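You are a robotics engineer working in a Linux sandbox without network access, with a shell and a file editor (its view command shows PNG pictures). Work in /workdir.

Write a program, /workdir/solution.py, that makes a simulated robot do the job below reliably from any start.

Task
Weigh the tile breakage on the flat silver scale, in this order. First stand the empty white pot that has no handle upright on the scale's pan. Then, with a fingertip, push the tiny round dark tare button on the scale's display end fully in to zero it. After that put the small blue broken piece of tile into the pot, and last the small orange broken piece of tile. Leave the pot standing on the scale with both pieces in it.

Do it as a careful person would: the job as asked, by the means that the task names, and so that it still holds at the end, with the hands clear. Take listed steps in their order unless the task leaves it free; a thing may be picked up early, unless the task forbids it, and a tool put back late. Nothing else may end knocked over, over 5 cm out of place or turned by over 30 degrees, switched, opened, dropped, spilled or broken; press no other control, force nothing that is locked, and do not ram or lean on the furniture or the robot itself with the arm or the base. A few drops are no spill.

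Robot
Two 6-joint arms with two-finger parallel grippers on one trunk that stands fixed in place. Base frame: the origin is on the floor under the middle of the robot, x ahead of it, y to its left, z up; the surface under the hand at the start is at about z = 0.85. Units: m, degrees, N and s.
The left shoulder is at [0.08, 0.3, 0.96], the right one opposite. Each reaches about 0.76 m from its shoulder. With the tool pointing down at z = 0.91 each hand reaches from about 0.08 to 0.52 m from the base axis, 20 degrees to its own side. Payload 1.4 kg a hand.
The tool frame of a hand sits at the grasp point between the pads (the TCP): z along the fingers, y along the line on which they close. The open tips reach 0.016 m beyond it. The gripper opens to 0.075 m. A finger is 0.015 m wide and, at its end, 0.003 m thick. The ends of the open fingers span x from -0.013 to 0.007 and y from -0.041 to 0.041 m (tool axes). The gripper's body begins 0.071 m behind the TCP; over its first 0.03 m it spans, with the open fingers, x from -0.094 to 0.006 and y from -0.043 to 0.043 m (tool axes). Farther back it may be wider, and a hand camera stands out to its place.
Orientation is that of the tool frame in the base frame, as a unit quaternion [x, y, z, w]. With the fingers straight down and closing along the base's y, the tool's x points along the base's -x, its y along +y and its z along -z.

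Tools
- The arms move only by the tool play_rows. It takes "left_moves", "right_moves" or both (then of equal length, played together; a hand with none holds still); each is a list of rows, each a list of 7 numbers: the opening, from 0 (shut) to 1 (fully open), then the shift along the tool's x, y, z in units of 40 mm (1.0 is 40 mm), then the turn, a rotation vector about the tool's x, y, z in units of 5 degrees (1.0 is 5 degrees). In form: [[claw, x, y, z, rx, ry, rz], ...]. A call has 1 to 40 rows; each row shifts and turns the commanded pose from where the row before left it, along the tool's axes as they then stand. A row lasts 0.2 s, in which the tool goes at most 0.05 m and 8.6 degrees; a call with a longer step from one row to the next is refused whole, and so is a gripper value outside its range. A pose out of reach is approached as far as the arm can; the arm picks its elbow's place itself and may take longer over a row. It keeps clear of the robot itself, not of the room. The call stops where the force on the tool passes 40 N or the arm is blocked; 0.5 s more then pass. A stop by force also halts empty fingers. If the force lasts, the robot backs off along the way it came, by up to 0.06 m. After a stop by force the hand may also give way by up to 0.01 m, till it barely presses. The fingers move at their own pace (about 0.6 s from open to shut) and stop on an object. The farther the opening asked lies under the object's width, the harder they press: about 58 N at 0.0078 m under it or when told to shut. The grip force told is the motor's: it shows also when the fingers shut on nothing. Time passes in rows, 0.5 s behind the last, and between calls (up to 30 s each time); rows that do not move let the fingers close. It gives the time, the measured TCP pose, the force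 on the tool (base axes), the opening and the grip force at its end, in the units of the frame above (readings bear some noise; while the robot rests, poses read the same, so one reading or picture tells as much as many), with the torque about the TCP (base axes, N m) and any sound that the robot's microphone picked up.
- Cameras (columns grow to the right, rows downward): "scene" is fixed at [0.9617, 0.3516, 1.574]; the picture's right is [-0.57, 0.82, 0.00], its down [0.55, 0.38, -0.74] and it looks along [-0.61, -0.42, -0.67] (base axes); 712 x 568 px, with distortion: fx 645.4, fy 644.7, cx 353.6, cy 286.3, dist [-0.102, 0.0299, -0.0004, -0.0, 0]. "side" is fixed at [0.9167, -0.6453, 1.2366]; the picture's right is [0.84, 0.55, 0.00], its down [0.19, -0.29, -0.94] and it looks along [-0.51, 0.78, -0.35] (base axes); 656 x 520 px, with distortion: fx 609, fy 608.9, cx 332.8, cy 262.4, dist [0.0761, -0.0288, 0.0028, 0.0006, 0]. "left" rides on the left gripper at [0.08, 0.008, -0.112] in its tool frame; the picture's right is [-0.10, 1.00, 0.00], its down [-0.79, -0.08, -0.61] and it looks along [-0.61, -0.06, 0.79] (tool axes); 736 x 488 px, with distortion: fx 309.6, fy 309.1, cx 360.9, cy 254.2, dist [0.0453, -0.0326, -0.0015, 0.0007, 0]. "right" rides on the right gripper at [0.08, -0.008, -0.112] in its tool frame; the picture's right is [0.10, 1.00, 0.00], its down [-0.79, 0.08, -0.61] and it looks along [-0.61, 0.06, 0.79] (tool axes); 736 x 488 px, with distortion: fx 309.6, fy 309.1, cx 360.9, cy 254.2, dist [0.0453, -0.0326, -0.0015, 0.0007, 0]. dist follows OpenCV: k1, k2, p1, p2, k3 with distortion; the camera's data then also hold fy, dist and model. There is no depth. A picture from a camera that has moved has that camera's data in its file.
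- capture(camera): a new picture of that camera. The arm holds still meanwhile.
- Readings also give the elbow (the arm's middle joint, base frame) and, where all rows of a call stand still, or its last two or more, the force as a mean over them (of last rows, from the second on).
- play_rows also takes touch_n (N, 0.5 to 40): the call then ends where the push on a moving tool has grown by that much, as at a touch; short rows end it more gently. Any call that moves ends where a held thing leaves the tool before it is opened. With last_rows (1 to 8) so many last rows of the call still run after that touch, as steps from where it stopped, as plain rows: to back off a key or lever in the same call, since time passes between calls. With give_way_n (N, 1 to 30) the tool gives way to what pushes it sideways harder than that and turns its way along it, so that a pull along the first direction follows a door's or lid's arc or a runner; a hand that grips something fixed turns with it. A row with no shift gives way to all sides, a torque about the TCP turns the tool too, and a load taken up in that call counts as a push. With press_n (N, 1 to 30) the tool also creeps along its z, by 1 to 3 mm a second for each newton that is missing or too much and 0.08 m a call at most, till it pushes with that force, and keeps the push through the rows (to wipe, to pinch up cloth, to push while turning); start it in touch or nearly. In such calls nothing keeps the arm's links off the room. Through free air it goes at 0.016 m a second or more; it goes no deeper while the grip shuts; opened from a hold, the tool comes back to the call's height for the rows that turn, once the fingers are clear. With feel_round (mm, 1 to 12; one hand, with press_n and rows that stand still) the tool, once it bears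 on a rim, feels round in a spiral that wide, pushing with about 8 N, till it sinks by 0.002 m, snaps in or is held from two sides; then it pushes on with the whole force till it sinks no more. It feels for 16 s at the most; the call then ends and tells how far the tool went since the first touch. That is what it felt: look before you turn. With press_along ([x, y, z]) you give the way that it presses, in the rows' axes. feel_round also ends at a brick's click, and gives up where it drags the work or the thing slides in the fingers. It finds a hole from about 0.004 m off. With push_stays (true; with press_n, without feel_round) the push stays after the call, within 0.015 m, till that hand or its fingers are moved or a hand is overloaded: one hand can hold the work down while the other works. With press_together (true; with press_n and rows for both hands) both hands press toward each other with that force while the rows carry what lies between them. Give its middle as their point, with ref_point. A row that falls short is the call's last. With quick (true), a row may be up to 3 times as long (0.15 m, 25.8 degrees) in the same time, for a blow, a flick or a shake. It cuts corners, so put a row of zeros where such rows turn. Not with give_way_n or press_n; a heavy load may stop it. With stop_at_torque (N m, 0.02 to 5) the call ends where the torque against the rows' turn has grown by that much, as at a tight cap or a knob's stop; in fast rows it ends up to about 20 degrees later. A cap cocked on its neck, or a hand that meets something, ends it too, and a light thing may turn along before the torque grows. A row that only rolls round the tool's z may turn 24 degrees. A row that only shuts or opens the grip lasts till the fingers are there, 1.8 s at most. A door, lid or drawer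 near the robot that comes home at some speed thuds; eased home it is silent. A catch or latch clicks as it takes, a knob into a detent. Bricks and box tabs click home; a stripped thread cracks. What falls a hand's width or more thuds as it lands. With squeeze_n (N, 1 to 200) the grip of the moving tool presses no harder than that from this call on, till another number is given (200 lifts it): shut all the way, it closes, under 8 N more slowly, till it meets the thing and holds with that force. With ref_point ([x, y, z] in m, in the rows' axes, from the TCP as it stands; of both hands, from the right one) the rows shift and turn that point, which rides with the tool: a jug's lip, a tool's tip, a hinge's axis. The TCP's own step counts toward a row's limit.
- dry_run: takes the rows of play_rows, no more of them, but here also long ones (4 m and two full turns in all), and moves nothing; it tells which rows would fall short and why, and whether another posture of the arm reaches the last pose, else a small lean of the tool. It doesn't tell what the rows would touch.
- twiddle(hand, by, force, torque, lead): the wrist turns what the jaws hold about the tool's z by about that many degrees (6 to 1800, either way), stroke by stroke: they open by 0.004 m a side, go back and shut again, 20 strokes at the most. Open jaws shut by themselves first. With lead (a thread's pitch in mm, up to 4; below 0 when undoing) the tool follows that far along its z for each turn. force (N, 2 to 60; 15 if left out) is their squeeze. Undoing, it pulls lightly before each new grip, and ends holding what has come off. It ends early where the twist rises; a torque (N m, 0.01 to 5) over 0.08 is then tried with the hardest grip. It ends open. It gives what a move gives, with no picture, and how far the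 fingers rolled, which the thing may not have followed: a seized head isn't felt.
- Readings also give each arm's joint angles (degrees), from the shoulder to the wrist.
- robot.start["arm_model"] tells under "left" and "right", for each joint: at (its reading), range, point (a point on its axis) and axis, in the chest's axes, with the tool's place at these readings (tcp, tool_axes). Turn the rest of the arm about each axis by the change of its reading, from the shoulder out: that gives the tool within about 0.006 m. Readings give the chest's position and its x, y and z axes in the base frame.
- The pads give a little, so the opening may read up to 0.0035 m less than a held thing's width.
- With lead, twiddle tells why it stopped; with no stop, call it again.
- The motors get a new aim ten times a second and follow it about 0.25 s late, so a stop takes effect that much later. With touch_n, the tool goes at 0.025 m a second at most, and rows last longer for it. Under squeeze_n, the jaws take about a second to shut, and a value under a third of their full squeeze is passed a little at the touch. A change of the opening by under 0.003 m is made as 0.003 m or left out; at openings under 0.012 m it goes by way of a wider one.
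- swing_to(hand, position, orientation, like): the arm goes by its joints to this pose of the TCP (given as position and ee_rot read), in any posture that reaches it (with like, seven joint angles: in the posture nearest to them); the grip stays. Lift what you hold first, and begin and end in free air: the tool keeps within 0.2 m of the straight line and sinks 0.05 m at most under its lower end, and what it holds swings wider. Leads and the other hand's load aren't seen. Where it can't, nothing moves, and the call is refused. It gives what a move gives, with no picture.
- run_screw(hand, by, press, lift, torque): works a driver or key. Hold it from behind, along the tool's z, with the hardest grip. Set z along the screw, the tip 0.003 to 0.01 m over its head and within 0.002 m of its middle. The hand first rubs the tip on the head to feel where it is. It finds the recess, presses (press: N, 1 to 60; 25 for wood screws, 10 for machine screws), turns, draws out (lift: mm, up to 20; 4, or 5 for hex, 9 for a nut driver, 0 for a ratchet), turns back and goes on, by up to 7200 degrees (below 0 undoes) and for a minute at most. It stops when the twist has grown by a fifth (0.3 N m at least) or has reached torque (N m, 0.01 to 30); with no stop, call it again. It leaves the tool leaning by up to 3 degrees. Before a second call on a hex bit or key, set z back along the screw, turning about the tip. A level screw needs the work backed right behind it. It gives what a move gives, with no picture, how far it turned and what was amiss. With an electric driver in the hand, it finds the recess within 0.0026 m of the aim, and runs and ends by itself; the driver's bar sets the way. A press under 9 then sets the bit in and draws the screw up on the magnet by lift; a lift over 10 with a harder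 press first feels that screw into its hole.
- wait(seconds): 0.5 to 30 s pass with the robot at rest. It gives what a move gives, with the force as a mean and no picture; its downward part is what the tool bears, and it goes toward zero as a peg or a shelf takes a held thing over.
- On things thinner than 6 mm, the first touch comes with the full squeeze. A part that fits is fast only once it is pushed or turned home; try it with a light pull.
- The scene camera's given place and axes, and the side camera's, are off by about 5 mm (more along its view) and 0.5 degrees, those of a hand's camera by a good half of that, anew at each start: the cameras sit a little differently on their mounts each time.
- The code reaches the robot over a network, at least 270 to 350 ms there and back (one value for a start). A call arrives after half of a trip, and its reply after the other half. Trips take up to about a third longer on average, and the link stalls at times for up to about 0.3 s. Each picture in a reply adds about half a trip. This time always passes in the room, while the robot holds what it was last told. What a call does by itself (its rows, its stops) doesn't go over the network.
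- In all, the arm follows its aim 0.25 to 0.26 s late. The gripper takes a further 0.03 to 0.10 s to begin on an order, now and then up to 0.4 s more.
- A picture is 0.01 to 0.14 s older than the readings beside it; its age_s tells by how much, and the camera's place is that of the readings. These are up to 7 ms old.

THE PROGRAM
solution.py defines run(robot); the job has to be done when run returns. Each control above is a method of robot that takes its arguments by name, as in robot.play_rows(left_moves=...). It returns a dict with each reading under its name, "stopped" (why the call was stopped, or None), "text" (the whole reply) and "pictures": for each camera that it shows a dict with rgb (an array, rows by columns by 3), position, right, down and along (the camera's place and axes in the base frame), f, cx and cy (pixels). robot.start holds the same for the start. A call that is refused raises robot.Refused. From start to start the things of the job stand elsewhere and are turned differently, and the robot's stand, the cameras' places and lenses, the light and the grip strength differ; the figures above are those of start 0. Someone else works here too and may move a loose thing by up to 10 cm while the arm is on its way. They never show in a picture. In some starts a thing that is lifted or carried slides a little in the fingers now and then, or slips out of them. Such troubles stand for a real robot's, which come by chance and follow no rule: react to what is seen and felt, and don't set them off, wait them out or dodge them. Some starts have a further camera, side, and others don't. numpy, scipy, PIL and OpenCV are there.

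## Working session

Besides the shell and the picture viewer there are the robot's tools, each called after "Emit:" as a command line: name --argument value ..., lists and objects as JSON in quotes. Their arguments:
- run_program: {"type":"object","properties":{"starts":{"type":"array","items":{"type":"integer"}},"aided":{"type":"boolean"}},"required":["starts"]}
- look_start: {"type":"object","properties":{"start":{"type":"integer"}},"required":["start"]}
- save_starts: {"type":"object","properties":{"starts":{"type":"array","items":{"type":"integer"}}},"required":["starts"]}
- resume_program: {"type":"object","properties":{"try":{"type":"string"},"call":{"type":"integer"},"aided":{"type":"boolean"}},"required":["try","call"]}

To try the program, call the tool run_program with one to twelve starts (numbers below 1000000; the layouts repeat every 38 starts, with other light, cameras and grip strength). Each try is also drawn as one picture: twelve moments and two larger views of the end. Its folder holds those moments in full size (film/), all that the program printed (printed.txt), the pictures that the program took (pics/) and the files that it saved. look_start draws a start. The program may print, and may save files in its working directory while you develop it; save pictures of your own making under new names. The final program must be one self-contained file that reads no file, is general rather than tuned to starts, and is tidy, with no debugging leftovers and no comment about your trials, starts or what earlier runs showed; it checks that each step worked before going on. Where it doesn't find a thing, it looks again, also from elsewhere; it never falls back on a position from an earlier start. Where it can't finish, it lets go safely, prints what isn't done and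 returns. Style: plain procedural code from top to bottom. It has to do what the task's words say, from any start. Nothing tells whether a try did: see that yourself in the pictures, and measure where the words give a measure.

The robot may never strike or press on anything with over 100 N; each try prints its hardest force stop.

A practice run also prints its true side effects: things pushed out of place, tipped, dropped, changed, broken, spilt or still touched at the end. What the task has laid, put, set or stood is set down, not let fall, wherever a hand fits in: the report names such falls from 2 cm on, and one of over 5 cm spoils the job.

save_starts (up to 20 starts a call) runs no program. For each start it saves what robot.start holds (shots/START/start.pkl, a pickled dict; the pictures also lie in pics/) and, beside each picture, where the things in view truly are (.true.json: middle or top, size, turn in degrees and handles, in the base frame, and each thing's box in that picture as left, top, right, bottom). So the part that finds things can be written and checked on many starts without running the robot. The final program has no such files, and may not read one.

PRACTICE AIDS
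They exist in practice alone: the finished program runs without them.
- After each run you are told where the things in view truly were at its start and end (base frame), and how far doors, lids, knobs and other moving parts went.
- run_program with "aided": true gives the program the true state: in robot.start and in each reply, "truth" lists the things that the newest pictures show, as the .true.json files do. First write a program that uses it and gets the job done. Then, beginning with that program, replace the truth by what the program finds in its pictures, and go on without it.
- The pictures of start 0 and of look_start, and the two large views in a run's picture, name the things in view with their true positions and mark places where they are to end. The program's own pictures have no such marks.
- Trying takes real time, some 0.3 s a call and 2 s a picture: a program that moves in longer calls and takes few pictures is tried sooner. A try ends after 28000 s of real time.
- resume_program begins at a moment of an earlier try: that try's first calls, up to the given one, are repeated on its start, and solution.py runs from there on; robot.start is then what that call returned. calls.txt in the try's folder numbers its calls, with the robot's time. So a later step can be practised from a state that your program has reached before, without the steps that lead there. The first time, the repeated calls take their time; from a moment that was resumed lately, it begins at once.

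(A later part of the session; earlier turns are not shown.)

```bash
cd /workdir; cat src/30_vision.py src/40_find.py
```

```text
# ---------------------------------------------------------------- pictures

def make_view(picture):
    """An undistorted picture with its camera. The fourth channel marks usable pixels."""
    lens = np.array([[picture["f"], 0, picture["cx"]],
                     [0, picture.get("fy", picture["f"]), picture["cy"]], [0, 0, 1.0]])
    distortion = np.array(picture.get("dist", np.zeros(5)), float)
    rgb = cv2.undistort(picture["rgb"], lens, distortion)
    usable = cv2.undistort(np.ones(rgb.shape[:2], np.float32), lens, distortion) > 0.99
    usable = cv2.erode(usable.astype(np.uint8), np.ones((5, 5), np.uint8), borderValue=0)
    red, green, blue = cv2.split(np.log(cv2.GaussianBlur(rgb.astype(np.float32), (0, 0), 0.7) + 15))
    channels = np.dstack([(red + green + blue) / 3, green - 0.6 * red - 0.4 * blue, red - blue, usable])
    axes = Rotation.from_matrix(np.array([picture[k] for k in ("right", "down", "along")]).T)
    return SimpleNamespace(channels=channels.astype(np.float32), lens=lens, axes=axes.as_matrix(),
                           position=np.array(picture["position"]), tool=None)


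def pixels(view, points):
    seen = (points - view.position) @ view.axes @ view.lens.T
    return seen[..., :2] / np.maximum(seen[..., 2:], 1e-3)


def pixels_per_metre(view, place):
    return view.lens[0, 0] / np.linalg.norm(place[:3] - view.position)


def sample(view, at):
    return cv2.remap(view.channels, np.clip(at, -9, 9999).astype(np.float32), None, cv2.INTER_LINEAR)


def calibrate_mount(rig, hand, view):
    """Find how the hand's camera truly sits, from where it shows the fingers."""
    position, axes = tool_pose(rig, hand)
    local = SimpleNamespace(channels=view.channels, lens=view.lens, axes=axes.T @ view.axes,
                            position=axes.T @ (view.position - position))
    outline = finger_outline(gap(rig, hand))
    shifts = grid(0.01, 0.00125, np.arange(-0.01, 0.0101, 0.00125))
    start = np.r_[shifts[scores(local, outline, np.zeros(6), shifts, 2.5).argmax()], 0, 0, 0]
    pose, quality = refine(local, outline, start, np.zeros(6), np.full(6, 0.003))
    if quality > rig.mounts[hand].quality:
        rig.mounts[hand] = SimpleNamespace(pose=pose, quality=quality)


def look(rig, camera, load=None):
    """A new view. A hand's camera is corrected for its mount; the gripper and its load are masked."""
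    view = make_view(rig.robot.capture(camera=camera)["pictures"][camera])
    if camera not in rig.arms:
        return view
    if rig.mounts[camera].quality < 0.95 and gap(rig, camera) > OPEN - 0.001:
        calibrate_mount(rig, camera, view)
    position, axes = view.tool = tool_pose(rig, camera)
    mount = rig.mounts[camera].pose
    correction = axes @ axes_of(mount).T @ axes.T
    view.axes = correction @ view.axes
    view.position = position + correction @ (view.position - position - axes @ mount[:3])
    half = gap(rig, camera) / 2
    root = [[0.007, 0.024, -0.045], [0.007, 0.025, -0.066], [-0.06, 0, -0.066], [-0.06, 0.025, -0.066]]
    body = [[x, y, z] for x, z in ((0.007, -0.056), (-0.09, -0.066), (0.03, -0.09)) for y in (0.01, -half)]
    mask = np.zeros(view.channels.shape[:2], np.uint8)
    parts = [(part + np.array([0, half, 0])) * [1, side, 1]
             for part in (FINGER[1:6], np.r_[FINGER[[1, 5]], root], body) for side in (-1, 1)]
    for part in parts + ([] if load is None else [load]):
        corners = pixels(view, part @ axes.T + position)
        cv2.fillConvexPoly(mask, cv2.convexHull(np.round(corners).astype(np.int32)), 1)
    view.channels[..., 3] *= 1 - cv2.dilate(mask, np.ones((7, 7), np.uint8))
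    return view


# ---------------------------------------------------------------- outlines
# An outline is a function of the eye's place in the thing's own axes. It lists marks:
# (kind, point, direction of the line there, a point on the line's inner side, weight).

def line(kind, corners, inside, spacing, weight=1.0):
    marks = []
    for a, b in zip(corners[:-1], corners[1:]):
        count = max(1, round(np.linalg.norm(b - a) / spacing))
        marks += [(kind, a + (i + 0.5) / count * (b - a), b - a, inside, weight) for i in range(count)]
    return marks


def finger_outline(opening):
    marks = []
    for side in (-1, 1):
        corners = (FINGER + [0, opening / 2, 0]) * [1, side, 1]
        for part, weight in ((corners[:3], 1), (corners[2:4], 3), (corners[3:], 1)):
            marks += line("finger", part, corners.mean(0), 0.004, weight)
    return lambda eye: marks


def pot_outline(eye):
    outer = POT_RIM + 0.0014
    towards = np.arctan2(eye[1], eye[0])
    spread = np.arccos(np.clip((outer + POT_TAPER * eye[2]) / np.hypot(eye[0], eye[1]), -1, 0.98))
    marks = line("ridge", arc(0 * UP, POT_RIM, count=48), 0 * UP, 1)
    for angle in (towards - spread, towards + spread):
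        out = np.array([np.cos(angle), np.sin(angle), 0])
        flank = [out * (outer - POT_TAPER * depth) - depth * UP for depth in (0.008, 0.1)]
        marks += line("edge", flank, -0.05 * UP, 0.008, 0.6)
    foot = arc(-0.1114 * UP, POT_FOOT, towards - 0.8 * spread, towards + 0.8 * spread, 12)
    return marks + line("bright", foot, -0.08 * UP, 1, 0.8)


def scale_outline(eye):
    rounding = 0.018
    corners = np.vstack([
        arc(np.r_[signs * (SCALE_HALF - rounding), -0.0024], rounding,
            k * np.pi / 2, (k + 1) * np.pi / 2, 3)
        for k, signs in enumerate(np.array([[1, 1], [-1, 1], [-1, -1], [1, -1]]))])
    return (line("dark", arc(BUTTON, BUTTON_RADIUS), BUTTON, 1, 1.5)
            + line("display", DISPLAY[[0, 1, 2, 3, 0]], DISPLAY.mean(0), 0.005)
            + line("edge", np.r_[corners, corners[:1]], 0 * UP, 0.012, 0.5))


def piece_outline(colour, corners):
    def outline(eye):
        facing = np.sum(side_normals(corners) * unit(eye - corners), 1) > 0.03
        marks, down = [], -PIECE_HEIGHT * UP
        for i, (a, b) in enumerate(zip(corners, np.roll(corners, -1, 0))):
            if facing[i]:
                marks += line("crease", [a, b], 0 * UP, 0.004, 0.6)
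                marks += line(colour, [a + down, b + down], down / 2, 0.004)
            else:
                marks += line(colour, [a, b], down / 2, 0.004)
            if facing[i] != facing[i - 1]:
                marks += line(colour, [a, a + down], down / 2, 0.004)
        return marks
    return outline


# ---------------------------------------------------------------- fitting outlines

def draw_marks(view, outline, pose):
    """An outline's marks in a view, with their outward normals in the picture."""
    kinds, *rest = zip(*outline(relative(pose, view.position)))
    points, directions, insides, weights = (np.array(values, float) for values in rest)
    at = pixels(view, placed(pose, points))
    normals = unit(pixels(view, placed(pose, points + 1e-4 * unit(directions))) - at)[:, ::-1] * [1, -1]
    normals[np.sum(normals * (at - pixels(view, placed(pose, insides))), 1) < 0] *= -1
    rim_width = np.clip(0.0024 * pixels_per_metre(view, pose), 2, 4)
    return SimpleNamespace(gains=np.array([GAINS[kind] for kind in kinds], np.float32), points=points,
                           weights=weights, at=at, normals=normals,
                           least_width=rim_width * (np.array(kinds) == "ridge"))


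def strength(view, marks, at, width):
    """How clearly each mark shows at these pixels (1 is clear), and whether it can be seen.

    What changes along a line counts against it, which keeps clutter from passing for one.
    """
    across = marks.normals * np.maximum(width, marks.least_width)[:, None]
    along = across[:, ::-1] * [1, -1]
    inner, middle, outer = (sample(view, at + side * across) for side in (-1, 0, 1))
    step, drift = inner - outer, sample(view, at + along) - sample(view, at - along)
    signed, signed_drift = (np.einsum("...ij,ij->...i", d[..., :3], marks.gains[:, :3]) for d in (step, drift))
    either = np.abs(step[..., 0]) - np.abs(drift[..., 0])
    streak = middle[..., 0] - (inner[..., 0] + outer[..., 0]) / 2 - np.abs(step[..., 0]) / 4
    value = np.max([signed - np.abs(signed_drift), either * marks.gains[:, 3], streak * marks.gains[:, 4]], 0)
    visible = np.minimum(inner[..., 3], outer[..., 3]) > 0.99
    return np.maximum(value, 0) * visible, visible


def scores(view, outline, pose, shifts, width):
    """How well the outline fits at each shift of the pose."""
    marks = draw_marks(view, outline, pose)
    value, visible = strength(view, marks, pixels(view, placed(pose, marks.points) + shifts[:, None]), width)
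    return np.where(visible, np.minimum(value, 1), 0.2) @ marks.weights / marks.weights.sum()


def nearest_lines(view, marks, reach):
    """For each mark: pixels to the best line near it, its clearness, and whether it is in sight."""
    offsets = np.arange(-2 * reach, 2 * reach + 0.01, 0.5)
    value, visible = strength(view, marks, marks.at + offsets[:, None, None] * marks.normals, 1.2)
    inner = value[1:-1]
    peaks = (inner >= value[:-2]) & (inner > value[2:]) & visible[:-2] & visible[2:]
    merit = peaks * np.minimum(inner, np.sqrt(inner)) * np.exp(-0.5 * (offsets[1:-1, None] / reach) ** 2)
    best, each = merit.argmax(0) + 1, np.arange(value.shape[1])
    a, b, c = (value[best + k, each] for k in (-1, 0, 1))
    offset = offsets[best] + 0.25 * np.clip((c - a) / np.maximum(2 * b - a - c, 1e-6), -1, 1)
    return offset, np.minimum(b, 1) * (merit.max(0) > 0), visible[len(offsets) // 2]


def refine(view, outline, pose, prior, spread, reaches=(6, 3.5, 2, 1.5)):
    """Pull the outline onto the picture's lines. Returns the pose and a quality from 0 to 1."""
    for reach in reaches:
        marks = draw_marks(view, outline, pose)
        offset, clearness, _ = nearest_lines(view, marks, reach)
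        moved = [pixels(view, placed(pose + 1e-5 * d, marks.points)) - marks.at for d in np.eye(6)]
        jacobian = np.sum(np.array(moved) * marks.normals, 2).T / 1e-5
        change = np.zeros(6)
        for _ in range(4):
            weight = marks.weights * clearness / (1 + (2 * (offset - jacobian @ change) / reach) ** 2)
            change = np.linalg.solve(jacobian.T @ (weight[:, None] * jacobian) + np.diag(spread ** -2.0),
                                     jacobian.T @ (weight * offset) + (prior - pose) / spread ** 2)
        pose = pose + change
    marks = draw_marks(view, outline, pose)
    offset, clearness, visible = nearest_lines(view, marks, 1.5)
    support = marks.weights @ (clearness * np.exp(-0.5 * (offset / 1.2) ** 2))
    return pose, support / max(marks.weights @ visible, 0.6 * marks.weights.sum())


def fit(view, outline, guess, half=0.024, yaws=(0.0,)):
    """Find a thing within `half` of a guess. Returns its pose and the fit's quality."""
    by_hand = view.tool is not None
    spread = np.array([0.05, 0.05, 0.012, 0.2, 0.05, 0.05] if by_hand else [0.05, 0.05, 0.003, 0.2, 0.01, 0.01])
    shifts = grid(half, 0.003, np.arange(-0.012, 0.013, 0.006) if by_hand else (0.0,))
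    starts = []
    for yaw in yaws:
        start = guess + [0, 0, 0, yaw, 0, 0]
        score = scores(view, outline, start, shifts, 3.0 if by_hand else 2.0)
        starts += [(score[k], start + np.r_[shifts[k], 0, 0, 0]) for k in np.argsort(-score)[:3]]
    starts = [start for _, start in sorted(starts, key=lambda entry: -entry[0])[:5]]
    best = max((refine(view, outline, start, np.r_[guess[:3], start[3], guess[4:]], spread) for start in starts),
               key=lambda result: result[1])
    jolts = np.random.default_rng(0).normal(size=(8 if by_hand else 0, 6)) * [0.001, 0.001, 0.001, 0.03, 0.04, 0.04]
    for jolt in jolts:
        again = refine(view, outline, best[0] + jolt, np.r_[guess[:3], best[0][3], guess[4:]], spread)
        best = max(best, again, key=lambda result: result[1])
    return best


def levelled(view, seen):
    """A pose that a hand saw, turned about the TCP so that it stands level."""
    tcp = view.tool[0]
    return np.r_[tcp + lean_of(seen).T @ (seen[:3] - tcp), seen[3], 0, 0]


def as_seen(view, pose, lean):
    """How a level pose shows to a hand that sees the world with this lean."""
    tcp = view.tool[0]
    return np.r_[tcp + turn([*lean, 0.0]) @ (pose[:3] - tcp), pose[3], lean]


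# ---------------------------------------------------------------- finding things

def make_thing(name, outline, corners, height, step, turns, sure):
    """A thing of the job. A search for it goes in steps of this length and through so many
    turns, and a fit of at least the quality `sure` in a hand's camera is believed."""
    return SimpleNamespace(name=name, outline=outline, corners=corners, height=height, step=step,
                           yaws=np.arange(turns) * 2 * np.pi / turns, sure=sure, pose=None, seen=None)


def make_rig(robot):
    """Everything that is known about the robot and the things."""
    rig = SimpleNamespace(robot=robot, reading=robot.start, arms={}, commanded={}, opening={},
                          mounts={}, leans={}, home={})
    for hand in ("left", "right"):
        rig.arms[hand] = arm_of(robot.start, hand)
        rig.commanded[hand] = tool_pose(rig, hand)[1]
        rig.opening[hand] = OPEN
        rig.mounts[hand] = SimpleNamespace(pose=np.zeros(6), quality=0.0)
        rig.leans[hand] = np.zeros(2)
    rig.fixed_cameras = [name for name in robot.start["pictures"] if name not in rig.arms]
    rim = arc(0 * UP, POT_RIM + POT_WALL / 2)[:-1]
    top = np.array([[1, 1, 0], [-1, 1, 0], [-1, -1, 0], [1, -1, 0]]) * np.r_[SCALE_HALF, 0]
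    rig.pot = make_thing("pot", pot_outline, rim, POT_HEIGHT, 0.003, 1, 0.55)
    rig.scale = make_thing("scale", scale_outline, top, SCALE_HEIGHT, 0.008, 36, 0.55)
    rig.pieces = [make_thing(colour + " piece", piece_outline(colour, PIECE), PIECE, PIECE_HEIGHT, 0.006, 18, 0.5)
                  for colour in ("blue", "orange")]
    return rig


def search(view, thing, cells, count=5):
    """Look for a thing all over these square cells. Returns (pose, quality) pairs."""
    def sparse(eye):
        return thing.outline(eye)[::3]

    shifts, places, values = grid(CELL / 2, thing.step), [], []
    for cell in cells + thing.height * UP:
        width = max(2.0, 0.8 * thing.step * pixels_per_metre(view, cell))
        values.append(np.max([scores(view, sparse, np.r_[cell, yaw, 0, 0], shifts, width)
                              for yaw in thing.yaws], 0))
        places.append(cell + shifts)
    places, values, found = np.vstack(places), np.concatenate(values), []
    for _ in range(count):
        place = places[values.argmax()]
        values[np.linalg.norm(places - place, axis=1) < 0.025] = -1
        found.append(fit(view, thing.outline, np.r_[place, 0, 0, 0], 0.012, thing.yaws))
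    return found


def best_first(found):
    return sorted(found, key=lambda result: -result[1])


def spot(rig, hand, view, thing, wide=False):
    """Bring a thing's pose up to date from a hand's view. Returns whether it was seen."""
    guess = as_seen(view, thing.pose, rig.leans[hand])
    seen, quality = fit(view, thing.outline, guess, *((0.024, thing.yaws) if wide else (0.012,)))
    if wide and quality < thing.sure + 0.15:
        cells = guess[:3] - thing.height * UP + grid(CELL / 2, CELL)
        nearby = [result for result in search(view, thing, cells, 3)
                  if np.linalg.norm(result[0][:3] - guess[:3]) < 0.15]
        seen, quality = best_first([(seen, quality)] + nearby)[0]
    if quality >= thing.sure:
        thing.seen, thing.pose = seen, levelled(view, seen)
    return quality >= thing.sure


def look_at(rig, hand, thing):
    """Take a hand's camera to where it shows a thing clear of the fingers and their load."""
    target = thing.pose[:3] - thing.height / 2 * UP
    slant = 0.12 if holding(rig, hand) else 0.28 if thing in rig.pieces else 0.5
    for tilt in np.radians(np.arange(20, 60, 3)):
        axes = tool_axes(bearing(rig, hand, target), tilt)
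        ray, eye = axes @ [-slant, 0, 1], axes @ CAMERA
        position = target + ray * (TRAVEL + eye[2] - target[2]) / ray[2] - eye
        if in_reach(rig, hand, position, axes):
            travel(rig, hand, position, axes)
            break
    return look(rig, hand)


def go_see(rig, hand, thing):
    """Look at a thing with a hand, following it if it has moved. Returns the view, or None."""
    for _ in range(3):
        before = thing.pose
        view = look_at(rig, hand, thing)
        if not spot(rig, hand, view, thing, wide=True):
            return None
        if np.linalg.norm(thing.pose[:3] - before[:3]) < 0.04:
            if thing not in rig.pieces:
                rig.leans[hand] = thing.seen[4:]
            return view
    return None


def survey(rig, things):
    """With the hands out of the way, list where the fixed cameras would put each thing."""
    for hand in rig.arms:
        if not holding(rig, hand):
            park(rig, hand)
    views = [look(rig, camera) for camera in rig.fixed_cameras]
    return [best_first(sum((search(view, thing, CELLS) for view in views), [])) for thing in things]


def find(rig, hand, thing):
    """Leave a hand looking at a thing: where it was, where the fixed cameras show it, or anywhere."""
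    def leads():
        yield thing.pose
        yield from (np.r_[pose[:4], 0, 0] for pose, _ in survey(rig, [thing])[0][:3])
        own_side = CELLS[CELLS[:, 1] * (1 if hand == "left" else -1) > -CELL]
        yield from (np.r_[cell + thing.height * UP, 0, 0, 0] for cell in own_side)

    last_known = thing.pose
    for thing.pose in leads():
        view = go_see(rig, hand, thing)
        if view:
            return view
    thing.pose = last_known
    raise Setback(f"the {thing.name} is nowhere to be seen")


def close_in(rig, hand, thing, point, axes, heights, load=None):
    """Bring the tool down to a pose given in the thing's axes, looking again at each height."""
    def goal(height):
        return placed(thing.pose, point) + height * UP, turn([*rig.leans[hand], 0.0]) @ axes_of(thing.pose) @ axes

    travel(rig, hand, *goal(heights[0]))
    for height in heights[1:] + heights[-1:] * 2:
        if not spot(rig, hand, look(rig, hand, load), thing):
            raise Setback(f"the {thing.name} is no longer where it was")
        if np.linalg.norm(goal(heights[-1])[0] - tool_pose(rig, hand)[0]) < 0.003:
            return
        settle(rig, hand, *goal(height), within=0.0015 + 0.1 * (height - heights[-1]))
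    if np.linalg.norm(goal(heights[-1])[0] - tool_pose(rig, hand)[0]) > 0.006:
        raise Setback(f"the hand did not get to the {thing.name}")
```

```bash
cd /workdir; cat src/50_job.py; cat dev/wrap.py dev/build.sh
```

```text
# ---------------------------------------------------------------- the display

def read_display(rig):
    """Look at the scale and return the figures on its display, seen square on."""
    view = find(rig, "right", rig.scale)
    near, far = DISPLAY.min(0) + 0.002, DISPLAY.max(0) - 0.002
    points = np.stack(np.meshgrid(np.arange(near[0], far[0], 0.0005), np.arange(near[1], far[1], 0.0005), 0), -1)
    return view, sample(view, pixels(view, placed(rig.scale.seen, points[:, :, 0])))[..., 0].copy()


def same_figures(one, other):
    return cv2.matchTemplate(one, other[4:-4, 4:-4], cv2.TM_CCOEFF_NORMED).max() > 0.85


# ---------------------------------------------------------------- the pot

def pot_grip(heading, tilt):
    """The tool's pose, in the pot's axes, with the pads flat on the wall at the left of the rim."""
    axes = tool_axes(heading, tilt, np.arctan(POT_TAPER) * -1)
    return (POT_RIM - 0.001) * along(heading + np.pi / 2) - 0.013 * UP - axes @ PAD, axes


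def pick_pot(rig):
    """Take the pot by the rim, at a tilt with which the arm also reaches over the pan."""
    set_fingers(rig, "left", OPEN)
    find(rig, "left", rig.pot)
    places = [rig.pot.pose[:3], placed(rig.scale.pose, PAN_MIDDLE + POT_HEIGHT * UP)]
    for tilt in np.radians(np.arange(30, 66, 2)):
        grips = [pot_grip(bearing(rig, "left", place), tilt) for place in places]
        if all(in_reach(rig, "left", place + point + 0.04 * UP, axes) for place, (point, axes) in zip(places, grips)):
            break
    set_fingers(rig, "left", 0.04)
    close_in(rig, "left", rig.pot, *grips[0], (0.05, 0.0))
    set_fingers(rig, "left", 0.0)
    rig.home["left"] = tool_pose(rig, "left")
    if not 0.002 < gap(rig, "left") < 0.01:
        let_go(rig, "left")
        raise Setback("the fingers missed the pot's wall")
    position, axes = rig.home["left"]
    rig.pot_in_hand = (rig.pot.pose[:3] - position) @ axes


def let_go(rig, hand):
    set_fingers(rig, hand, gap(rig, hand) + 0.02)
    rise(rig, hand, TRAVEL)


def carry_pot(rig):
    """Carry the pot over the pan and set it down there, as the right hand's camera directs."""
    hand = "left"
    position, axes = tool_pose(rig, hand)
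    rim = position + axes @ rig.pot_in_hand
    above = placed(rig.scale.pose, PAN_MIDDLE) * [1, 1, 0] + (rig.home[hand][0] - position + rim) * UP
    above[2] += SCALE_HEIGHT + 0.025
    settle(rig, hand, np.r_[position[:2], position[2] + above[2] - rim[2]], axes, 0.005, 0.01)
    axes = turn((bearing(rig, hand, above) - bearing(rig, hand, rim)) * UP) @ axes
    move(rig, hand, above - axes @ rig.pot_in_hand, axes, 0.02)
    for _ in range(6):
        view = find(rig, "right", rig.scale)
        position, axes = tool_pose(rig, hand)
        guess = np.r_[position + axes @ rig.pot_in_hand, 0, 0, 0]
        seen, quality = fit(view, pot_outline, as_seen(view, guess, rig.leans["right"]), 0.036)
        if quality < rig.pot.sure or not holding(rig, hand):
            raise Setback("the pot is not to be seen in the hand")
        foot = relative(rig.scale.seen, placed(seen, arc(-POT_HEIGHT * UP, POT_FOOT)[:-1]))
        aside, height = (PAN_MIDDLE - foot.mean(0)) * [1, 1, 0], foot[:, 2].min()
        if np.linalg.norm(aside) < 0.012 and height < 0.003:
            break
        down = height if np.linalg.norm(aside) < 0.01 else height - 0.012
        settle(rig, hand, position + axes_of(rig.scale.pose) @ aside - down * UP, axes, 0.003)
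    else:
        raise Setback("the pot does not come down on the pan")
    move(rig, hand, position - 0.003 * UP, axes)
    let_go(rig, hand)
    rig.pot.pose = np.r_[placed(rig.scale.pose, PAN_MIDDLE + POT_HEIGHT * UP), 0, 0, 0]


def pot_is_on_pan(rig, view):
    if not spot(rig, "right", view, rig.pot, wide=True):
        return False
    rim, foot = relative(rig.scale.seen, placed(rig.pot.seen, np.array([0 * UP, -POT_HEIGHT * UP])))
    return np.abs(foot - PAN_MIDDLE).max() < 0.02 and np.linalg.norm((rim - foot)[:2]) < 0.012


def stand_pot(rig):
    if not holding(rig, "left"):
        pick_pot(rig)
    carry_pot(rig)
    park(rig, "left")
    view, figures = read_display(rig)
    if not pot_is_on_pan(rig, view) or same_figures(figures, rig.zero):
        raise Setback("the pot does not stand on the pan")


# ---------------------------------------------------------------- the button

def tare(rig):
    """Push the button in with the shut fingers' tip, and see that the display goes to zero."""
    hand = "right"
    find(rig, hand, rig.scale)
    button = BUTTON + BUTTON_RISE * UP
    heading = bearing(rig, hand, placed(rig.scale.pose, button)) - rig.scale.pose[3]
    for aside, tilt in product(np.radians([0, -25, 25, -50, 50]), np.radians([30, 36, 42, 48])):
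        axes = tool_axes(heading + aside, tilt)
        point = button - axes @ TIP
        if (room(placed(rig.scale.pose, point + hand_points(0.0) @ axes.T), [rig.pot]) > 0.015 and
                in_reach(rig, hand, placed(rig.scale.pose, point + 0.03 * UP), axes_of(rig.scale.pose) @ axes)):
            break
    else:
        raise Setback("the fingertip cannot get at the button")
    set_fingers(rig, hand, 0.0)
    close_in(rig, hand, rig.scale, point, axes, (0.04, 0.008))
    down = -UP @ rig.commanded[hand]
    rig.reading = rig.robot.play_rows(right_moves=[[0.0] * 7] * 14, press_n=6, press_along=down.tolist())
    rise(rig, hand, TRAVEL)
    set_fingers(rig, hand, OPEN)
    view, rig.figures = read_display(rig)
    if not same_figures(rig.figures, rig.zero):
        raise Setback("the display does not show zero")


# ---------------------------------------------------------------- the pieces

def piece_grips(corners):
    """Ways to pinch a piece between a side and the corner opposite: (middle, direction, width)."""
    for a, b, normal in zip(corners, np.roll(corners, -1, 0), side_normals(corners)):
        corner = corners[(corners @ normal).argmin()]
        width = (a - corner) @ normal
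        if 0.2 < (corner - a) @ (b - a) / np.sum((b - a) ** 2) < 0.8:
            middle = corner + width / 2 * normal
            across = np.cross(UP, normal)
            yield middle + 0.25 * across * (across @ (corners.mean(0) - middle)), np.arctan2(normal[1], normal[0]), width


def plan_pinch(rig, piece):
    """The easiest grip on a piece that the arm reaches with room to spare, in the piece's axes."""
    hand, options = "right", []
    ahead = bearing(rig, hand, piece.pose) - piece.pose[3]
    for (middle, direction, width), side, skew, tilt, roll in product(
            piece_grips(piece.corners), (-90, 90), range(-20, 21, 10), range(-10, 49, 6), (0, -7, 7)):
        heading = direction + np.radians(side + skew)
        swing = np.degrees(np.arccos(np.cos(heading - ahead)))
        cost = 1200 * width + 0.04 * skew ** 2 + 0.002 * swing ** 2 + 0.01 * (tilt - 22) ** 2 + 2 * abs(roll)
        if swing < 110:
            options.append((cost, middle, width, heading, np.radians(tilt), np.radians(roll)))
    others = [rig.scale] + [other for other in rig.pieces if other is not piece and other.pose is not None]
    for _, middle, width, heading, tilt, roll in sorted(options, key=lambda option: option[0]):
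        opening, axes = min(width + 0.02, OPEN), tool_axes(heading, tilt, roll)
        points = (hand_points(opening) - PAD) @ axes.T + middle
        lift = (0.004 - piece.height - points[points[:, 2].argmin(), 2]) * UP
        point, points = middle - axes @ PAD + lift, placed(piece.pose, points + lift)
        if (room(points, [piece]) > 0.004 and room(points, others) > 0.006 and room(points, [rig.pot]) > 0.015
                and in_reach(rig, hand, placed(piece.pose, point + 0.01 * UP), axes_of(piece.pose) @ axes)):
            return point, axes, opening
    raise Setback(f"the fingers cannot get at the {piece.name}")


def pick_piece(rig, piece):
    hand = "right"
    set_fingers(rig, hand, OPEN)
    view = find(rig, hand, piece)
    for other in rig.pieces:
        if other is not piece and other.pose is not None:
            spot(rig, hand, view, other, wide=True)
    point, axes, opening = plan_pinch(rig, piece)
    set_fingers(rig, hand, opening)
    close_in(rig, hand, piece, point, axes, (0.045, 0.0))
    set_fingers(rig, hand, 0.0)
    rig.home[hand] = tool_pose(rig, hand)
    if gap(rig, hand) < 0.03:
        let_go(rig, hand)
        raise Setback(f"the fingers missed the {piece.name}")


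def held_corners(rig, view, piece):
    """The corners of the held piece in tool axes, as the view shows them."""
    (position, axes), (home, home_axes) = view.tool, rig.home["right"]
    back = home_axes @ axes.T
    as_picked = SimpleNamespace(channels=view.channels, lens=view.lens, tool=rig.home["right"],
                                axes=back @ view.axes, position=home + back @ (view.position - position))
    seen, quality = fit(as_picked, piece.outline, piece.seen, 0.012, np.radians([-20, -10, 0, 10, 20]))
    pose = seen if quality > piece.sure else piece.seen
    return (placed(pose, np.r_[piece.corners, piece.corners - piece.height * UP]) - home) @ home_axes


def deepest_place(points):
    """Where to put the TCP, from the rim's middle, so that these points go deepest into the pot."""
    shifts = grid(0.03, 0.002)
    radii = np.linalg.norm(shifts[:, None, :2] + points[:, :2], axis=2)
    for margin in (0.007, 0.005, 0.003):
        allowed = (POT_RIM - POT_WALL / 2 - margin - radii) / POT_TAPER
        over_wall = radii < POT_RIM + POT_WALL + 2 * margin
        lowest = np.where(allowed > 0, -allowed, np.where(over_wall, margin, -POT_HEIGHT / 2)) - points[:, 2]
        heights = lowest.max(1)
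        if heights.min() + points[:, 2].min() < -0.015:
            break
    return shifts[heights.argmin()] + heights.min() * UP


def lower_piece(rig, piece):
    """Lower the held piece into the pot as far as the fingers fit, and let it go."""
    hand = "right"
    rise(rig, hand, TRAVEL)
    load = held_corners(rig, look(rig, hand), piece)
    rim = rig.pot.pose[:3]
    axes = leaned(rig, hand, rim + 0.03 * UP + 0.015 * along(bearing(rig, hand, rim)),
                  tool_axes(bearing(rig, hand, rim), np.radians(10)))
    opening = min(gap(rig, hand) + 0.008, OPEN)
    points = np.r_[hand_points(opening), load] @ axes.T
    point = deepest_place(points)
    over = max(0.012 - point[2] - points[:, 2].min(), 0.0)
    close_in(rig, hand, rig.pot, point, axes, (over + 0.02, over), load)
    position, axes = tool_pose(rig, hand)
    settle(rig, hand, position - over * UP, axes, 0.003)
    if not holding(rig, hand):
        raise Setback(f"the {piece.name} slipped out")
    set_fingers(rig, hand, opening)
    rise(rig, hand, TRAVEL, 0.012)


def put_in(rig, piece):
    if not holding(rig, "right"):
        pick_piece(rig, piece)
    lower_piece(rig, piece)
    set_fingers(rig, "right", OPEN)
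    view, figures = read_display(rig)
    if same_figures(figures, rig.figures):
        raise Setback("the display shows no more than before")
    rig.figures, piece.pose = figures, None
    pot_is_on_pan(rig, view)


# ---------------------------------------------------------------- the job

def look_round(rig):
    for hand in rig.arms:
        rise(rig, hand, TRAVEL)
    things = [rig.pot, rig.scale, *rig.pieces]
    for thing, found in zip(things, survey(rig, things)):
        thing.pose = np.r_[found[0][0][:4], 0, 0]
    rig.zero = read_display(rig)[1]


def run(robot):
    rig = make_rig(robot)
    steps = [("look at the bench", look_round, ()), ("stand the pot on the scale", stand_pot, ()),
             ("zero the scale", tare, ())]
    steps += [(f"put the {piece.name} into the pot", put_in, (piece,)) for piece in rig.pieces]
    for number, (words, step, arguments) in enumerate(steps):
        for _ in range(ATTEMPTS):
            try:
                step(rig, *arguments)
                break
            except Setback as trouble:
                print(f"Could not {words}: {trouble}")
        else:
            print("Not done: " + "; ".join(entry[0] for entry in steps[number:]))
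            break
    for hand in rig.arms:
        park(rig, hand)


# ---- development wrapper
import pickle as _pk, time as _tm, sys as _sys, traceback as _tb
_LOG=[]
_NOTES=[]
def dbg(*a):
    _NOTES.append(f'[{len(_LOG)-1}] '+' '.join(str(np.round(x,4).tolist()) if isinstance(x,(np.ndarray,float,np.floating)) else str(x) for x in a))
class _Spy:
    def __init__(s,r): s._r=r; s.start=r.start; s.Refused=r.Refused
    def __getattr__(s,n):
        f=getattr(s._r,n)
        def g(**k):
            r=f(**k); _LOG.append((n,k,r))
            if r.get('stopped'): dbg('STOPPED',r['stopped'])
            if 'heard' in r.get('text',''): dbg('HEARD',[l for l in r['text'].split('\n') if 'heard' in l])
            return r
        return g
_FITS=[]
def _trace(name,show):
    f=globals()[name]
    def g(*a,**k):
        try: r=f(*a,**k)
        except Setback as e:
            dbg(name,'SETBACK',e); raise
        s=show(r,*a,**k)
        if s is not None: dbg(name,*s)
        return r
    globals()[name]=g
def _showfit(r,view,outline,guess,*a,**k):
    who=_sys._getframe(2).f_code.co_name
    if who=='search': return None
    nm=outline.__name__.split('_')[0] if outline.__name__!='outline' else outline(np.array([0,0,1.]))[0][0]
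    _FITS.append((len(_LOG)-1,who,nm,guess,r[0],r[1],view.position,view.axes))
    return (who,nm,'q %.2f'%r[1],'moved',np.round((r[0]-guess)[:3]*1000,1),'yaw %.1f'%np.degrees(r[0][3]-guess[3]),'lean',np.round(np.degrees(r[0][4:]),1))
_trace('fit',_showfit)
_trace('search',lambda r,v,t,*a:(t.name,[(np.round(p[:2],3).tolist(),round(float(q),2)) for p,q in best_first(r)[:3]]))
_trace('same_figures',lambda r,a,b:(r,float(cv2.matchTemplate(a,b[4:-4,4:-4],cv2.TM_CCOEFF_NORMED).max()),'std',float(a.std()),float(b.std())))
_trace('plan_pinch',lambda r,rig,p:('open',r[2],'tilt %.0f'%np.degrees(np.arccos(-r[1][2,2])),'roll %.0f'%np.degrees(np.arcsin(r[1][2,1])),'dir %.0f'%np.degrees(np.arctan2(r[1][1,1],r[1][0,1]))))
_trace('deepest_place',lambda r,pts:(r,'lowest',r[2]+pts[:,2].min()))
_trace('set_fingers',lambda r,rig,h,o:(h,o,gap(rig,h)) if o==0 else None)
_trace('close_in',lambda r,rig,h,t,*a:(t.name,'tilt %.0f'%np.degrees(np.arccos(-tool_pose(rig,h)[1][2,2]))))
_trace('pot_is_on_pan',lambda r,rig,v:(r,relative(rig.scale.seen,placed(rig.pot.seen,-POT_HEIGHT*UP))-PAN_MIDDLE))
_run=run
def run(robot):
    _LOG.append(('start',{},robot.start))
    try: _run(_Spy(robot))
    except Exception: dbg(_tb.format_exc()); raise
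    finally:
        _pk.dump(_LOG,open('log.pkl','wb')); _pk.dump(_FITS,open('fits.pkl','wb')); open('notes.txt','w').write('\n'.join(_NOTES)+'\n')
#!/bin/sh
cd /workdir
if [ "$1" = final ]; then cat src/*.py > solution.py; else cat src/*.py dev/wrap.py > solution.py; fi
python3 -m py_compile solution.py && wc -l solution.py
```

Emit:
run_program --starts '[2,3,4,5,7,8,9,10]' --aided true

```text
start 2: the program ran to its end; ended at 218 s after 118 calls; force stops 0; side effects: none; picture: runs/008_start2/film.png
truly, at the start (base frame, m): mixing pot middle [0.503, 0.111, 0.908], turned -128.0 degrees; kitchen scale pan top [0.508, -0.1, 0.868], turned -90.0 degrees; kitchen scale tare button middle [0.404, -0.155, 0.869], slid to -0.0 (shut 0.0, open 0.002); broken tile piece middle [0.428, -0.254, 0.859], turned -174.0 degrees; broken tile piece middle [0.547, -0.306, 0.859], turned -107.0 degrees; kitchen scale middle [0.49, -0.1, 0.859], turned -90.0 degrees; tool drawer middle [0.588, 0.425, 0.698], slid to 0.0 (shut 0.0, open 0.36); cloth drawer middle [0.588, -0.12, 0.698], slid to 0.0 (shut 0.0, open 0.36); sanding block middle [0.7, -0.42, 0.865], turned -5.0 degrees; flower tile middle [0.72, -0.2, 0.859], turned -92.0 degrees; hand mould middle [0.74, 0.27, 0.867], turned -90.0 degrees; unpressed blue-faced cake middle [0.72, 0.5, 0.863], turned -87.0 degrees; sponge middle [0.69, -0.55, 0.866]; sample drawer middle [0.588, -0.59, 0.698], slid to 0.0 (shut 0.0, open 0.36); ring stencil middle [0.73, 0.05, 0.883], turned -86.0 degrees
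truly, at the end (base frame, m): mixing pot middle [0.516, -0.098, 0.926], turned -154.0 degrees; kitchen scale pan top [0.508, -0.1, 0.868], turned -90.0 degrees; kitchen scale tare button middle [0.404, -0.155, 0.869], slid to -0.0 (shut 0.0, open 0.002); broken tile piece middle [0.512, -0.101, 0.881], turned -154.0 degrees; broken tile piece middle [0.519, -0.098, 0.899], turned -161.0 degrees; paint brush middle [0.52, -0.75, 0.858], turned -85.0 degrees; kitchen scale middle [0.49, -0.1, 0.859], turned -90.0 degrees
truly, parts that move: kitchen scale tare button slides from 0 (shut) to 2 (open) mm: -0 at the start, -0 to 2 on the way, -0 at the end; tool drawer slides from 0 (shut) to 360 (open) mm: 0 at the start, 0 to 0 on the way, 0 at the end; cloth drawer slides from 0 (shut) to 360 (open) mm: 0 at the start, 0 to 0 on the way, 0 at the end; sample drawer slides from 0 (shut) to 360 (open) mm: 0 at the start, 0 to 0 on the way, 0 at the end

start 3: the program crashed; ended at 258 s after 160 calls; force stops 0; side effects: none; picture: runs/008_start3/film.png
truly, at the start (base frame, m): mixing pot middle [0.492, 0.274, 0.908], turned -171.0 degrees; kitchen scale pan top [0.558, -0.05, 0.868], turned -90.0 degrees; kitchen scale tare button middle [0.454, -0.105, 0.869], slid to -0.0 (shut 0.0, open 0.002); broken tile piece middle [0.481, -0.265, 0.859], turned 96.0 degrees; broken tile piece middle [0.572, -0.355, 0.859], turned -16.0 degrees; kitchen scale middle [0.54, -0.05, 0.859], turned -90.0 degrees; sanding block middle [0.75, -0.37, 0.865], turned -5.0 degrees; cloth drawer middle [0.638, -0.07, 0.698], slid to 0.0 (shut 0.0, open 0.36); sample drawer middle [0.638, -0.54, 0.698], slid to 0.0 (shut 0.0, open 0.36); sponge middle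 [0.74, -0.5, 0.866]; flower tile middle [0.77, -0.15, 0.859], turned -92.0 degrees; tool drawer middle [0.638, 0.475, 0.698], slid to 0.0 (shut 0.0, open 0.36); paint brush middle [0.57, -0.7, 0.858], turned -85.0 degrees
truly, at the end (base frame, m): mixing pot middle [0.561, -0.044, 0.926], turned 152.0 degrees; kitchen scale pan top [0.558, -0.05, 0.868], turned -90.0 degrees; kitchen scale tare button middle [0.454, -0.105, 0.869], slid to -0.0 (shut 0.0, open 0.002); broken tile piece middle [0.559, -0.042, 0.881], turned -154.0 degrees; broken tile piece middle [0.565, -0.042, 0.899], turned 54.0 degrees; paint brush middle [0.57, -0.7, 0.858], turned -85.0 degrees
truly, parts that move: kitchen scale tare button slides from 0 (shut) to 2 (open) mm: -0 at the start, -0 to 2 on the way, -0 at the end; cloth drawer slides from 0 (shut) to 360 (open) mm: 0 at the start, 0 to 0 on the way, 0 at the end; sample drawer slides from 0 (shut) to 360 (open) mm: 0 at the start, 0 to 0 on the way, 0 at the end; tool drawer slides from 0 (shut) to 360 (open) mm: 0 at the start, 0 to 0 on the way, 0 at the end
Could not put the blue piece into the pot: the right hand fell short
Could not put the blue piece into the pot: the right hand fell short
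Could not put the orange piece into the pot: the right hand fell short
Traceback (most recent call last):
  File "solution.py", line 938, in run
    try: _run(_Spy(robot))
         ~~~~^^^^^^^^^^^^^
  File "solution.py", line 891, in run
    park(rig, hand)
    ~~~~^^^^^^^^^^^
  File "solution.py", line 254, in park
    travel(rig, hand, position, tool_axes(bearing(rig, hand, position), np.radians(15)))
    ~~~~~~^^^^^^^^^^^^^^^^^^^^^^^^^^^^^^^^^^^^^^^^^^^^^^^^^^^^^^^^^^^^^^^^^^^^^^^^^^^^^^
  File "solution.py", line 247, in travel
    settle(rig, hand, above, leaned(rig, hand, above, axes), 0.02, 0.025)
    ~~~~~~^^^^^^^^^^^^^^^^^^^^^^^^^^^^^^^^^^^^^^^^^^^^^^^^^^^^^^^^^^^^^^^
  File "solution.py", line 230, in settle
    move(rig, hand, position, axes, step)
    ~~~~^^^^^^^^^^^^^^^^^^^^^^^^^^^^^^^^^
  File "solution.py", line 220, in move
    raise Setback(rig.reading["stopped"] or f"the {hand} hand fell short")
<run_path>.Setback: the right hand fell short

start 4: the program ran to its end; ended at 218 s after 120 calls; force stops 0; side effects: none; picture: runs/008_start4/film.png
truly, at the start (base frame, m): mixing pot middle [0.516, 0.225, 0.908], turned 84.0 degrees; kitchen scale pan top [0.558, 0.0, 0.868], turned -90.0 degrees; kitchen scale tare button middle [0.454, -0.055, 0.869], slid to -0.0 (shut 0.0, open 0.002); broken tile piece middle [0.463, -0.155, 0.859], turned 10.0 degrees; broken tile piece middle [0.631, -0.169, 0.859], turned 74.0 degrees; kitchen scale middle [0.54, 0.0, 0.859], turned -90.0 degrees; sanding block middle [0.75, -0.32, 0.865], turned -5.0 degrees; sample drawer middle [0.638, -0.49, 0.698], slid to 0.0 (shut 0.0, open 0.36); sponge middle [0.74, -0.45, 0.866]; paint brush middle [0.57, -0.65, 0.858], turned -85.0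 degrees; cloth drawer middle [0.638, -0.02, 0.698], slid to 0.0 (shut 0.0, open 0.36); flower tile middle [0.77, -0.1, 0.859], turned -92.0 degrees; tool drawer middle [0.638, 0.525, 0.698], slid to 0.0 (shut 0.0, open 0.36)
truly, at the end (base frame, m): mixing pot middle [0.554, 0.02, 0.926], turned 63.0 degrees; kitchen scale pan top [0.558, 0.0, 0.868], turned -90.0 degrees; kitchen scale tare button middle [0.454, -0.055, 0.869], slid to -0.0 (shut 0.0, open 0.002); broken tile piece middle [0.554, 0.025, 0.881], turned 54.0 degrees; broken tile piece middle [0.543, 0.023, 0.899], turned 36.0 degrees; paint brush middle [0.57, -0.65, 0.858], turned -85.0 degrees
truly, parts that move: kitchen scale tare button slides from 0 (shut) to 2 (open) mm: -0 at the start, -0 to 2 on the way, -0 at the end; sample drawer slides from 0 (shut) to 360 (open) mm: 0 at the start, 0 to 0 on the way, 0 at the end; cloth drawer slides from 0 (shut) to 360 (open) mm: 0 at the start, 0 to 0 on the way, 0 at the end; tool drawer slides from 0 (shut) to 360 (open) mm: 0 at the start, 0 to 0 on the way, 0 at the end

start 5: the program ran to its end; ended at 207 s after 117 calls; force stops 0; side effects: none; picture: runs/008_start5/film.png
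truly, at the start (base frame, m): mixing pot middle [0.528, 0.134, 0.908], turned 145.0 degrees; kitchen scale pan top [0.508, -0.1, 0.868], turned -90.0 degrees; kitchen scale tare button middle [0.404, -0.155, 0.869], slid to -0.0 (shut 0.0, open 0.002); broken tile piece middle [0.368, -0.271, 0.859], turned 89.0 degrees; broken tile piece middle [0.501, -0.338, 0.859], turned -39.0 degrees; kitchen scale middle [0.49, -0.1, 0.859], turned -90.0 degrees; tool drawer middle [0.588, 0.425, 0.698], slid to 0.0 (shut 0.0, open 0.36); cloth drawer middle [0.588, -0.12, 0.698], slid to 0.0 (shut 0.0, open 0.36); sanding block middle [0.7, -0.42, 0.865], turned -5.0 degrees; flower tile middle [0.72, -0.2, 0.859], turned -92.0 degrees; hand mould middle [0.74, 0.27, 0.867], turned -90.0 degrees; unpressed blue-faced cake middle [0.72, 0.5, 0.863], turned -87.0 degrees; sponge middle [0.69, -0.55, 0.866]; sample drawer middle [0.588, -0.59, 0.698], slid to 0.0 (shut 0.0, open 0.36); ring stencil middle [0.73, 0.05, 0.883], turned -86.0 degrees
truly, at the end (base frame, m): mixing pot middle [0.514, -0.098, 0.926], turned 115.0 degrees; kitchen scale pan top [0.508, -0.1, 0.868], turned -90.0 degrees; kitchen scale tare button middle [0.404, -0.155, 0.869], slid to -0.0 (shut 0.0, open 0.002); broken tile piece middle [0.512, -0.097, 0.881], turned 21.0 degrees; broken tile piece middle [0.512, -0.095, 0.899], turned 19.0 degrees; paint brush middle [0.52, -0.75, 0.858], turned -85.0 degrees
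truly, parts that move: kitchen scale tare button slides from 0 (shut) to 2 (open) mm: -0 at the start, -0 to 2 on the way, -0 at the end; tool drawer slides from 0 (shut) to 360 (open) mm: 0 at the start, 0 to 0 on the way, 0 at the end; cloth drawer slides from 0 (shut) to 360 (open) mm: 0 at the start, 0 to 0 on the way, 0 at the end; sample drawer slides from 0 (shut) to 360 (open) mm: 0 at the start, 0 to 0 on the way, 0 at the end

start 7: the program ran to its end; ended at 262 s after 162 calls; force stops 0; side effects: none; picture: runs/008_start7/film.png
truly, at the start (base frame, m): mixing pot middle [0.521, 0.167, 0.908], turned 4.0 degrees; kitchen scale pan top [0.558, -0.1, 0.868], turned -90.0 degrees; kitchen scale tare button middle [0.454, -0.155, 0.869], slid to -0.0 (shut 0.0, open 0.002); broken tile piece middle [0.512, -0.234, 0.859], turned 100.0 degrees; broken tile piece middle [0.654, -0.336, 0.859], turned 19.0 degrees; kitchen scale middle [0.54, -0.1, 0.859], turned -90.0 degrees; tool drawer middle [0.638, 0.425, 0.698], slid to 0.0 (shut 0.0, open 0.36); cloth drawer middle [0.638, -0.12, 0.698], slid to 0.0 (shut 0.0, open 0.36); sanding block middle [0.75, -0.42, 0.865], turned -5.0 degrees; flower tile middle [0.77, -0.2, 0.859], turned -92.0 degrees; hand mould middle [0.79, 0.27, 0.867], turned -90.0 degrees; sample drawer middle [0.638, -0.59, 0.698], slid to 0.0 (shut 0.0, open 0.36); unpressed blue-faced cake middle [0.77, 0.5, 0.863], turned -87.0 degrees; sponge middle [0.74, -0.55, 0.866]
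truly, at the end (base frame, m): mixing pot middle [0.565, -0.098, 0.926], turned -12.0 degrees; kitchen scale pan top [0.558, -0.1, 0.868], turned -90.0 degrees; kitchen scale tare button middle [0.454, -0.155, 0.869], slid to -0.0 (shut 0.0, open 0.002); broken tile piece middle [0.567, -0.098, 0.881], turned -174.0 degrees; broken tile piece middle [0.563, -0.096, 0.899], turned 29.0 degrees
truly, parts that move: kitchen scale tare button slides from 0 (shut) to 2 (open) mm: -0 at the start, -0 to 2 on the way, -0 at the end; tool drawer slides from 0 (shut) to 360 (open) mm: 0 at the start, 0 to 0 on the way, 0 at the end; cloth drawer slides from 0 (shut) to 360 (open) mm: 0 at the start, 0 to 0 on the way, 0 at the end; sample drawer slides from 0 (shut) to 360 (open) mm: 0 at the start, 0 to 0 on the way, 0 at the end
Could not stand the pot on the scale: the pot is no longer where it was
Could not put the blue piece into the pot: the right hand fell short

start 8: the program ran to its end; ended at 168 s after 92 calls; force stops 0; side effects: none; picture: runs/008_start8/film.png
truly, at the start (base frame, m): mixing pot middle [0.515, 0.182, 0.908], turned -26.0 degrees; kitchen scale pan top [0.558, -0.1, 0.868], turned -90.0 degrees; kitchen scale tare button middle [0.454, -0.155, 0.869], slid to -0.0 (shut 0.0, open 0.002); broken tile piece middle [0.598, -0.261, 0.859], turned 17.0 degrees; broken tile piece middle [0.628, -0.349, 0.859], turned -137.0 degrees; kitchen scale middle [0.54, -0.1, 0.859], turned -90.0 degrees; tool drawer middle [0.638, 0.425, 0.698], slid to 0.0 (shut 0.0, open 0.36); cloth drawer middle [0.638, -0.12, 0.698], slid to 0.0 (shut 0.0, open 0.36); sanding block middle [0.75, -0.42, 0.865], turned -5.0 degrees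; flower tile middle [0.77, -0.2, 0.859], turned -92.0 degrees; hand mould middle [0.79, 0.27, 0.867], turned -90.0 degrees; unpressed blue-faced cake middle [0.77, 0.5, 0.863], turned -87.0 degrees; sample drawer middle [0.638, -0.59, 0.698], slid to 0.0 (shut 0.0, open 0.36); sponge middle [0.74, -0.55, 0.866]
truly, at the end (base frame, m): mixing pot middle [0.515, 0.182, 0.908], turned -26.0 degrees; kitchen scale pan top [0.558, -0.1, 0.868], turned -90.0 degrees; kitchen scale tare button middle [0.454, -0.155, 0.869], slid to -0.0 (shut 0.0, open 0.002); broken tile piece middle [0.598, -0.261, 0.859], turned 17.0 degrees; broken tile piece middle [0.628, -0.349, 0.859], turned -137.0 degrees
truly, parts that move: kitchen scale tare button slides from 0 (shut) to 2 (open) mm: -0 at the start, -0 to -0 on the way, -0 at the end; tool drawer slides from 0 (shut) to 360 (open) mm: 0 at the start, 0 to 0 on the way, 0 at the end; cloth drawer slides from 0 (shut) to 360 (open) mm: 0 at the start, 0 to 0 on the way, 0 at the end; sample drawer slides from 0 (shut) to 360 (open) mm: 0 at the start, 0 to 0 on the way, 0 at the end
Could not stand the pot on the scale: the pot is no longer where it was
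Could not stand the pot on the scale: the pot is no longer where it was
Could not stand the pot on the scale: the pot is no longer where it was
Could not stand the pot on the scale: the pot is no longer where it was
Could not stand the pot on the scale: the pot is no longer where it was
Could not stand the pot on the scale: the pot is no longer where it was
Not done: stand the pot on the scale; zero the scale; put the blue piece into the pot; put the orange piece into the pot

start 9: the program ran to its end; ended at 212 s after 114 calls; force stops 0; side effects: none; picture: runs/008_start9/film.png
truly, at the start (base frame, m): mixing pot middle [0.468, 0.081, 0.908], turned 78.0 degrees; kitchen scale pan top [0.558, -0.1, 0.868], turned -90.0 degrees; kitchen scale tare button middle [0.454, -0.155, 0.869], slid to -0.0 (shut 0.0, open 0.002); broken tile piece middle [0.506, -0.339, 0.859], turned -76.0 degrees; broken tile piece middle [0.627, -0.364, 0.859], turned 151.0 degrees; kitchen scale middle [0.54, -0.1, 0.859], turned -90.0 degrees; tool drawer middle [0.638, 0.425, 0.698], slid to 0.0 (shut 0.0, open 0.36); cloth drawer middle [0.638, -0.12, 0.698], slid to 0.0 (shut 0.0, open 0.36); sanding block middle [0.75, -0.42, 0.865], turned -5.0 degrees; flower tile middle [0.77, -0.2, 0.859], turned -92.0 degrees; hand mould middle [0.79, 0.27, 0.867], turned -90.0 degrees; sample drawer middle [0.638, -0.59, 0.698], slid to 0.0 (shut 0.0, open 0.36); sponge middle [0.74, -0.55, 0.866]; unpressed blue-faced cake middle [0.77, 0.5, 0.863], turned -87.0 degrees
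truly, at the end (base frame, m): mixing pot middle [0.564, -0.1, 0.926], turned 58.0 degrees; kitchen scale pan top [0.558, -0.1, 0.868], turned -90.0 degrees; kitchen scale tare button middle [0.454, -0.155, 0.869], slid to -0.0 (shut 0.0, open 0.002); broken tile piece middle [0.565, -0.095, 0.881], turned 27.0 degrees; broken tile piece middle [0.561, -0.1, 0.899], turned -161.0 degrees
truly, parts that move: kitchen scale tare button slides from 0 (shut) to 2 (open) mm: -0 at the start, -0 to 2 on the way, -0 at the end; tool drawer slides from 0 (shut) to 360 (open) mm: 0 at the start, 0 to 0 on the way, 0 at the end; cloth drawer slides from 0 (shut) to 360 (open) mm: 0 at the start, 0 to 0 on the way, 0 at the end; sample drawer slides from 0 (shut) to 360 (open) mm: 0 at the start, 0 to 0 on the way, 0 at the end

start 10: the program ran to its end; ended at 219 s after 115 calls; force stops 0; side effects: none; picture: runs/008_start10/film.png
truly, at the start (base frame, m): mixing pot middle [0.512, 0.234, 0.908], turned -153.0 degrees; kitchen scale pan top [0.558, -0.05, 0.868], turned -90.0 degrees; kitchen scale tare button middle [0.454, -0.105, 0.869], slid to -0.0 (shut 0.0, open 0.002); broken tile piece middle [0.44, -0.313, 0.859], turned 32.0 degrees; broken tile piece middle [0.527, -0.364, 0.859], turned 101.0 degrees; kitchen scale middle [0.54, -0.05, 0.859], turned -90.0 degrees; sanding block middle [0.75, -0.37, 0.865], turned -5.0 degrees; cloth drawer middle [0.638, -0.07, 0.698], slid to 0.0 (shut 0.0, open 0.36); sample drawer middle [0.638, -0.54, 0.698], slid to 0.0 (shut 0.0, open 0.36); sponge middle [0.74, -0.5, 0.866]; flower tile middle [0.77, -0.15, 0.859], turned -92.0 degrees; tool drawer middle [0.638, 0.475, 0.698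], slid to 0.0 (shut 0.0, open 0.36); paint brush middle [0.57, -0.7, 0.858], turned -85.0 degrees
truly, at the end (base frame, m): mixing pot middle [0.564, -0.047, 0.926], turned 170.0 degrees; kitchen scale pan top [0.558, -0.05, 0.868], turned -90.0 degrees; kitchen scale tare button middle [0.454, -0.105, 0.869], slid to -0.0 (shut 0.0, open 0.002); broken tile piece middle [0.566, -0.041, 0.881], turned 37.0 degrees; broken tile piece middle [0.566, -0.045, 0.899], turned -145.0 degrees; paint brush middle [0.57, -0.7, 0.858], turned -85.0 degrees
truly, parts that move: kitchen scale tare button slides from 0 (shut) to 2 (open) mm: -0 at the start, -0 to 2 on the way, -0 at the end; cloth drawer slides from 0 (shut) to 360 (open) mm: 0 at the start, 0 to 0 on the way, 0 at the end; sample drawer slides from 0 (shut) to 360 (open) mm: 0 at the start, 0 to 0 on the way, 0 at the end; tool drawer slides from 0 (shut) to 360 (open) mm: 0 at the start, 0 to 0 on the way, 0 at the end
```

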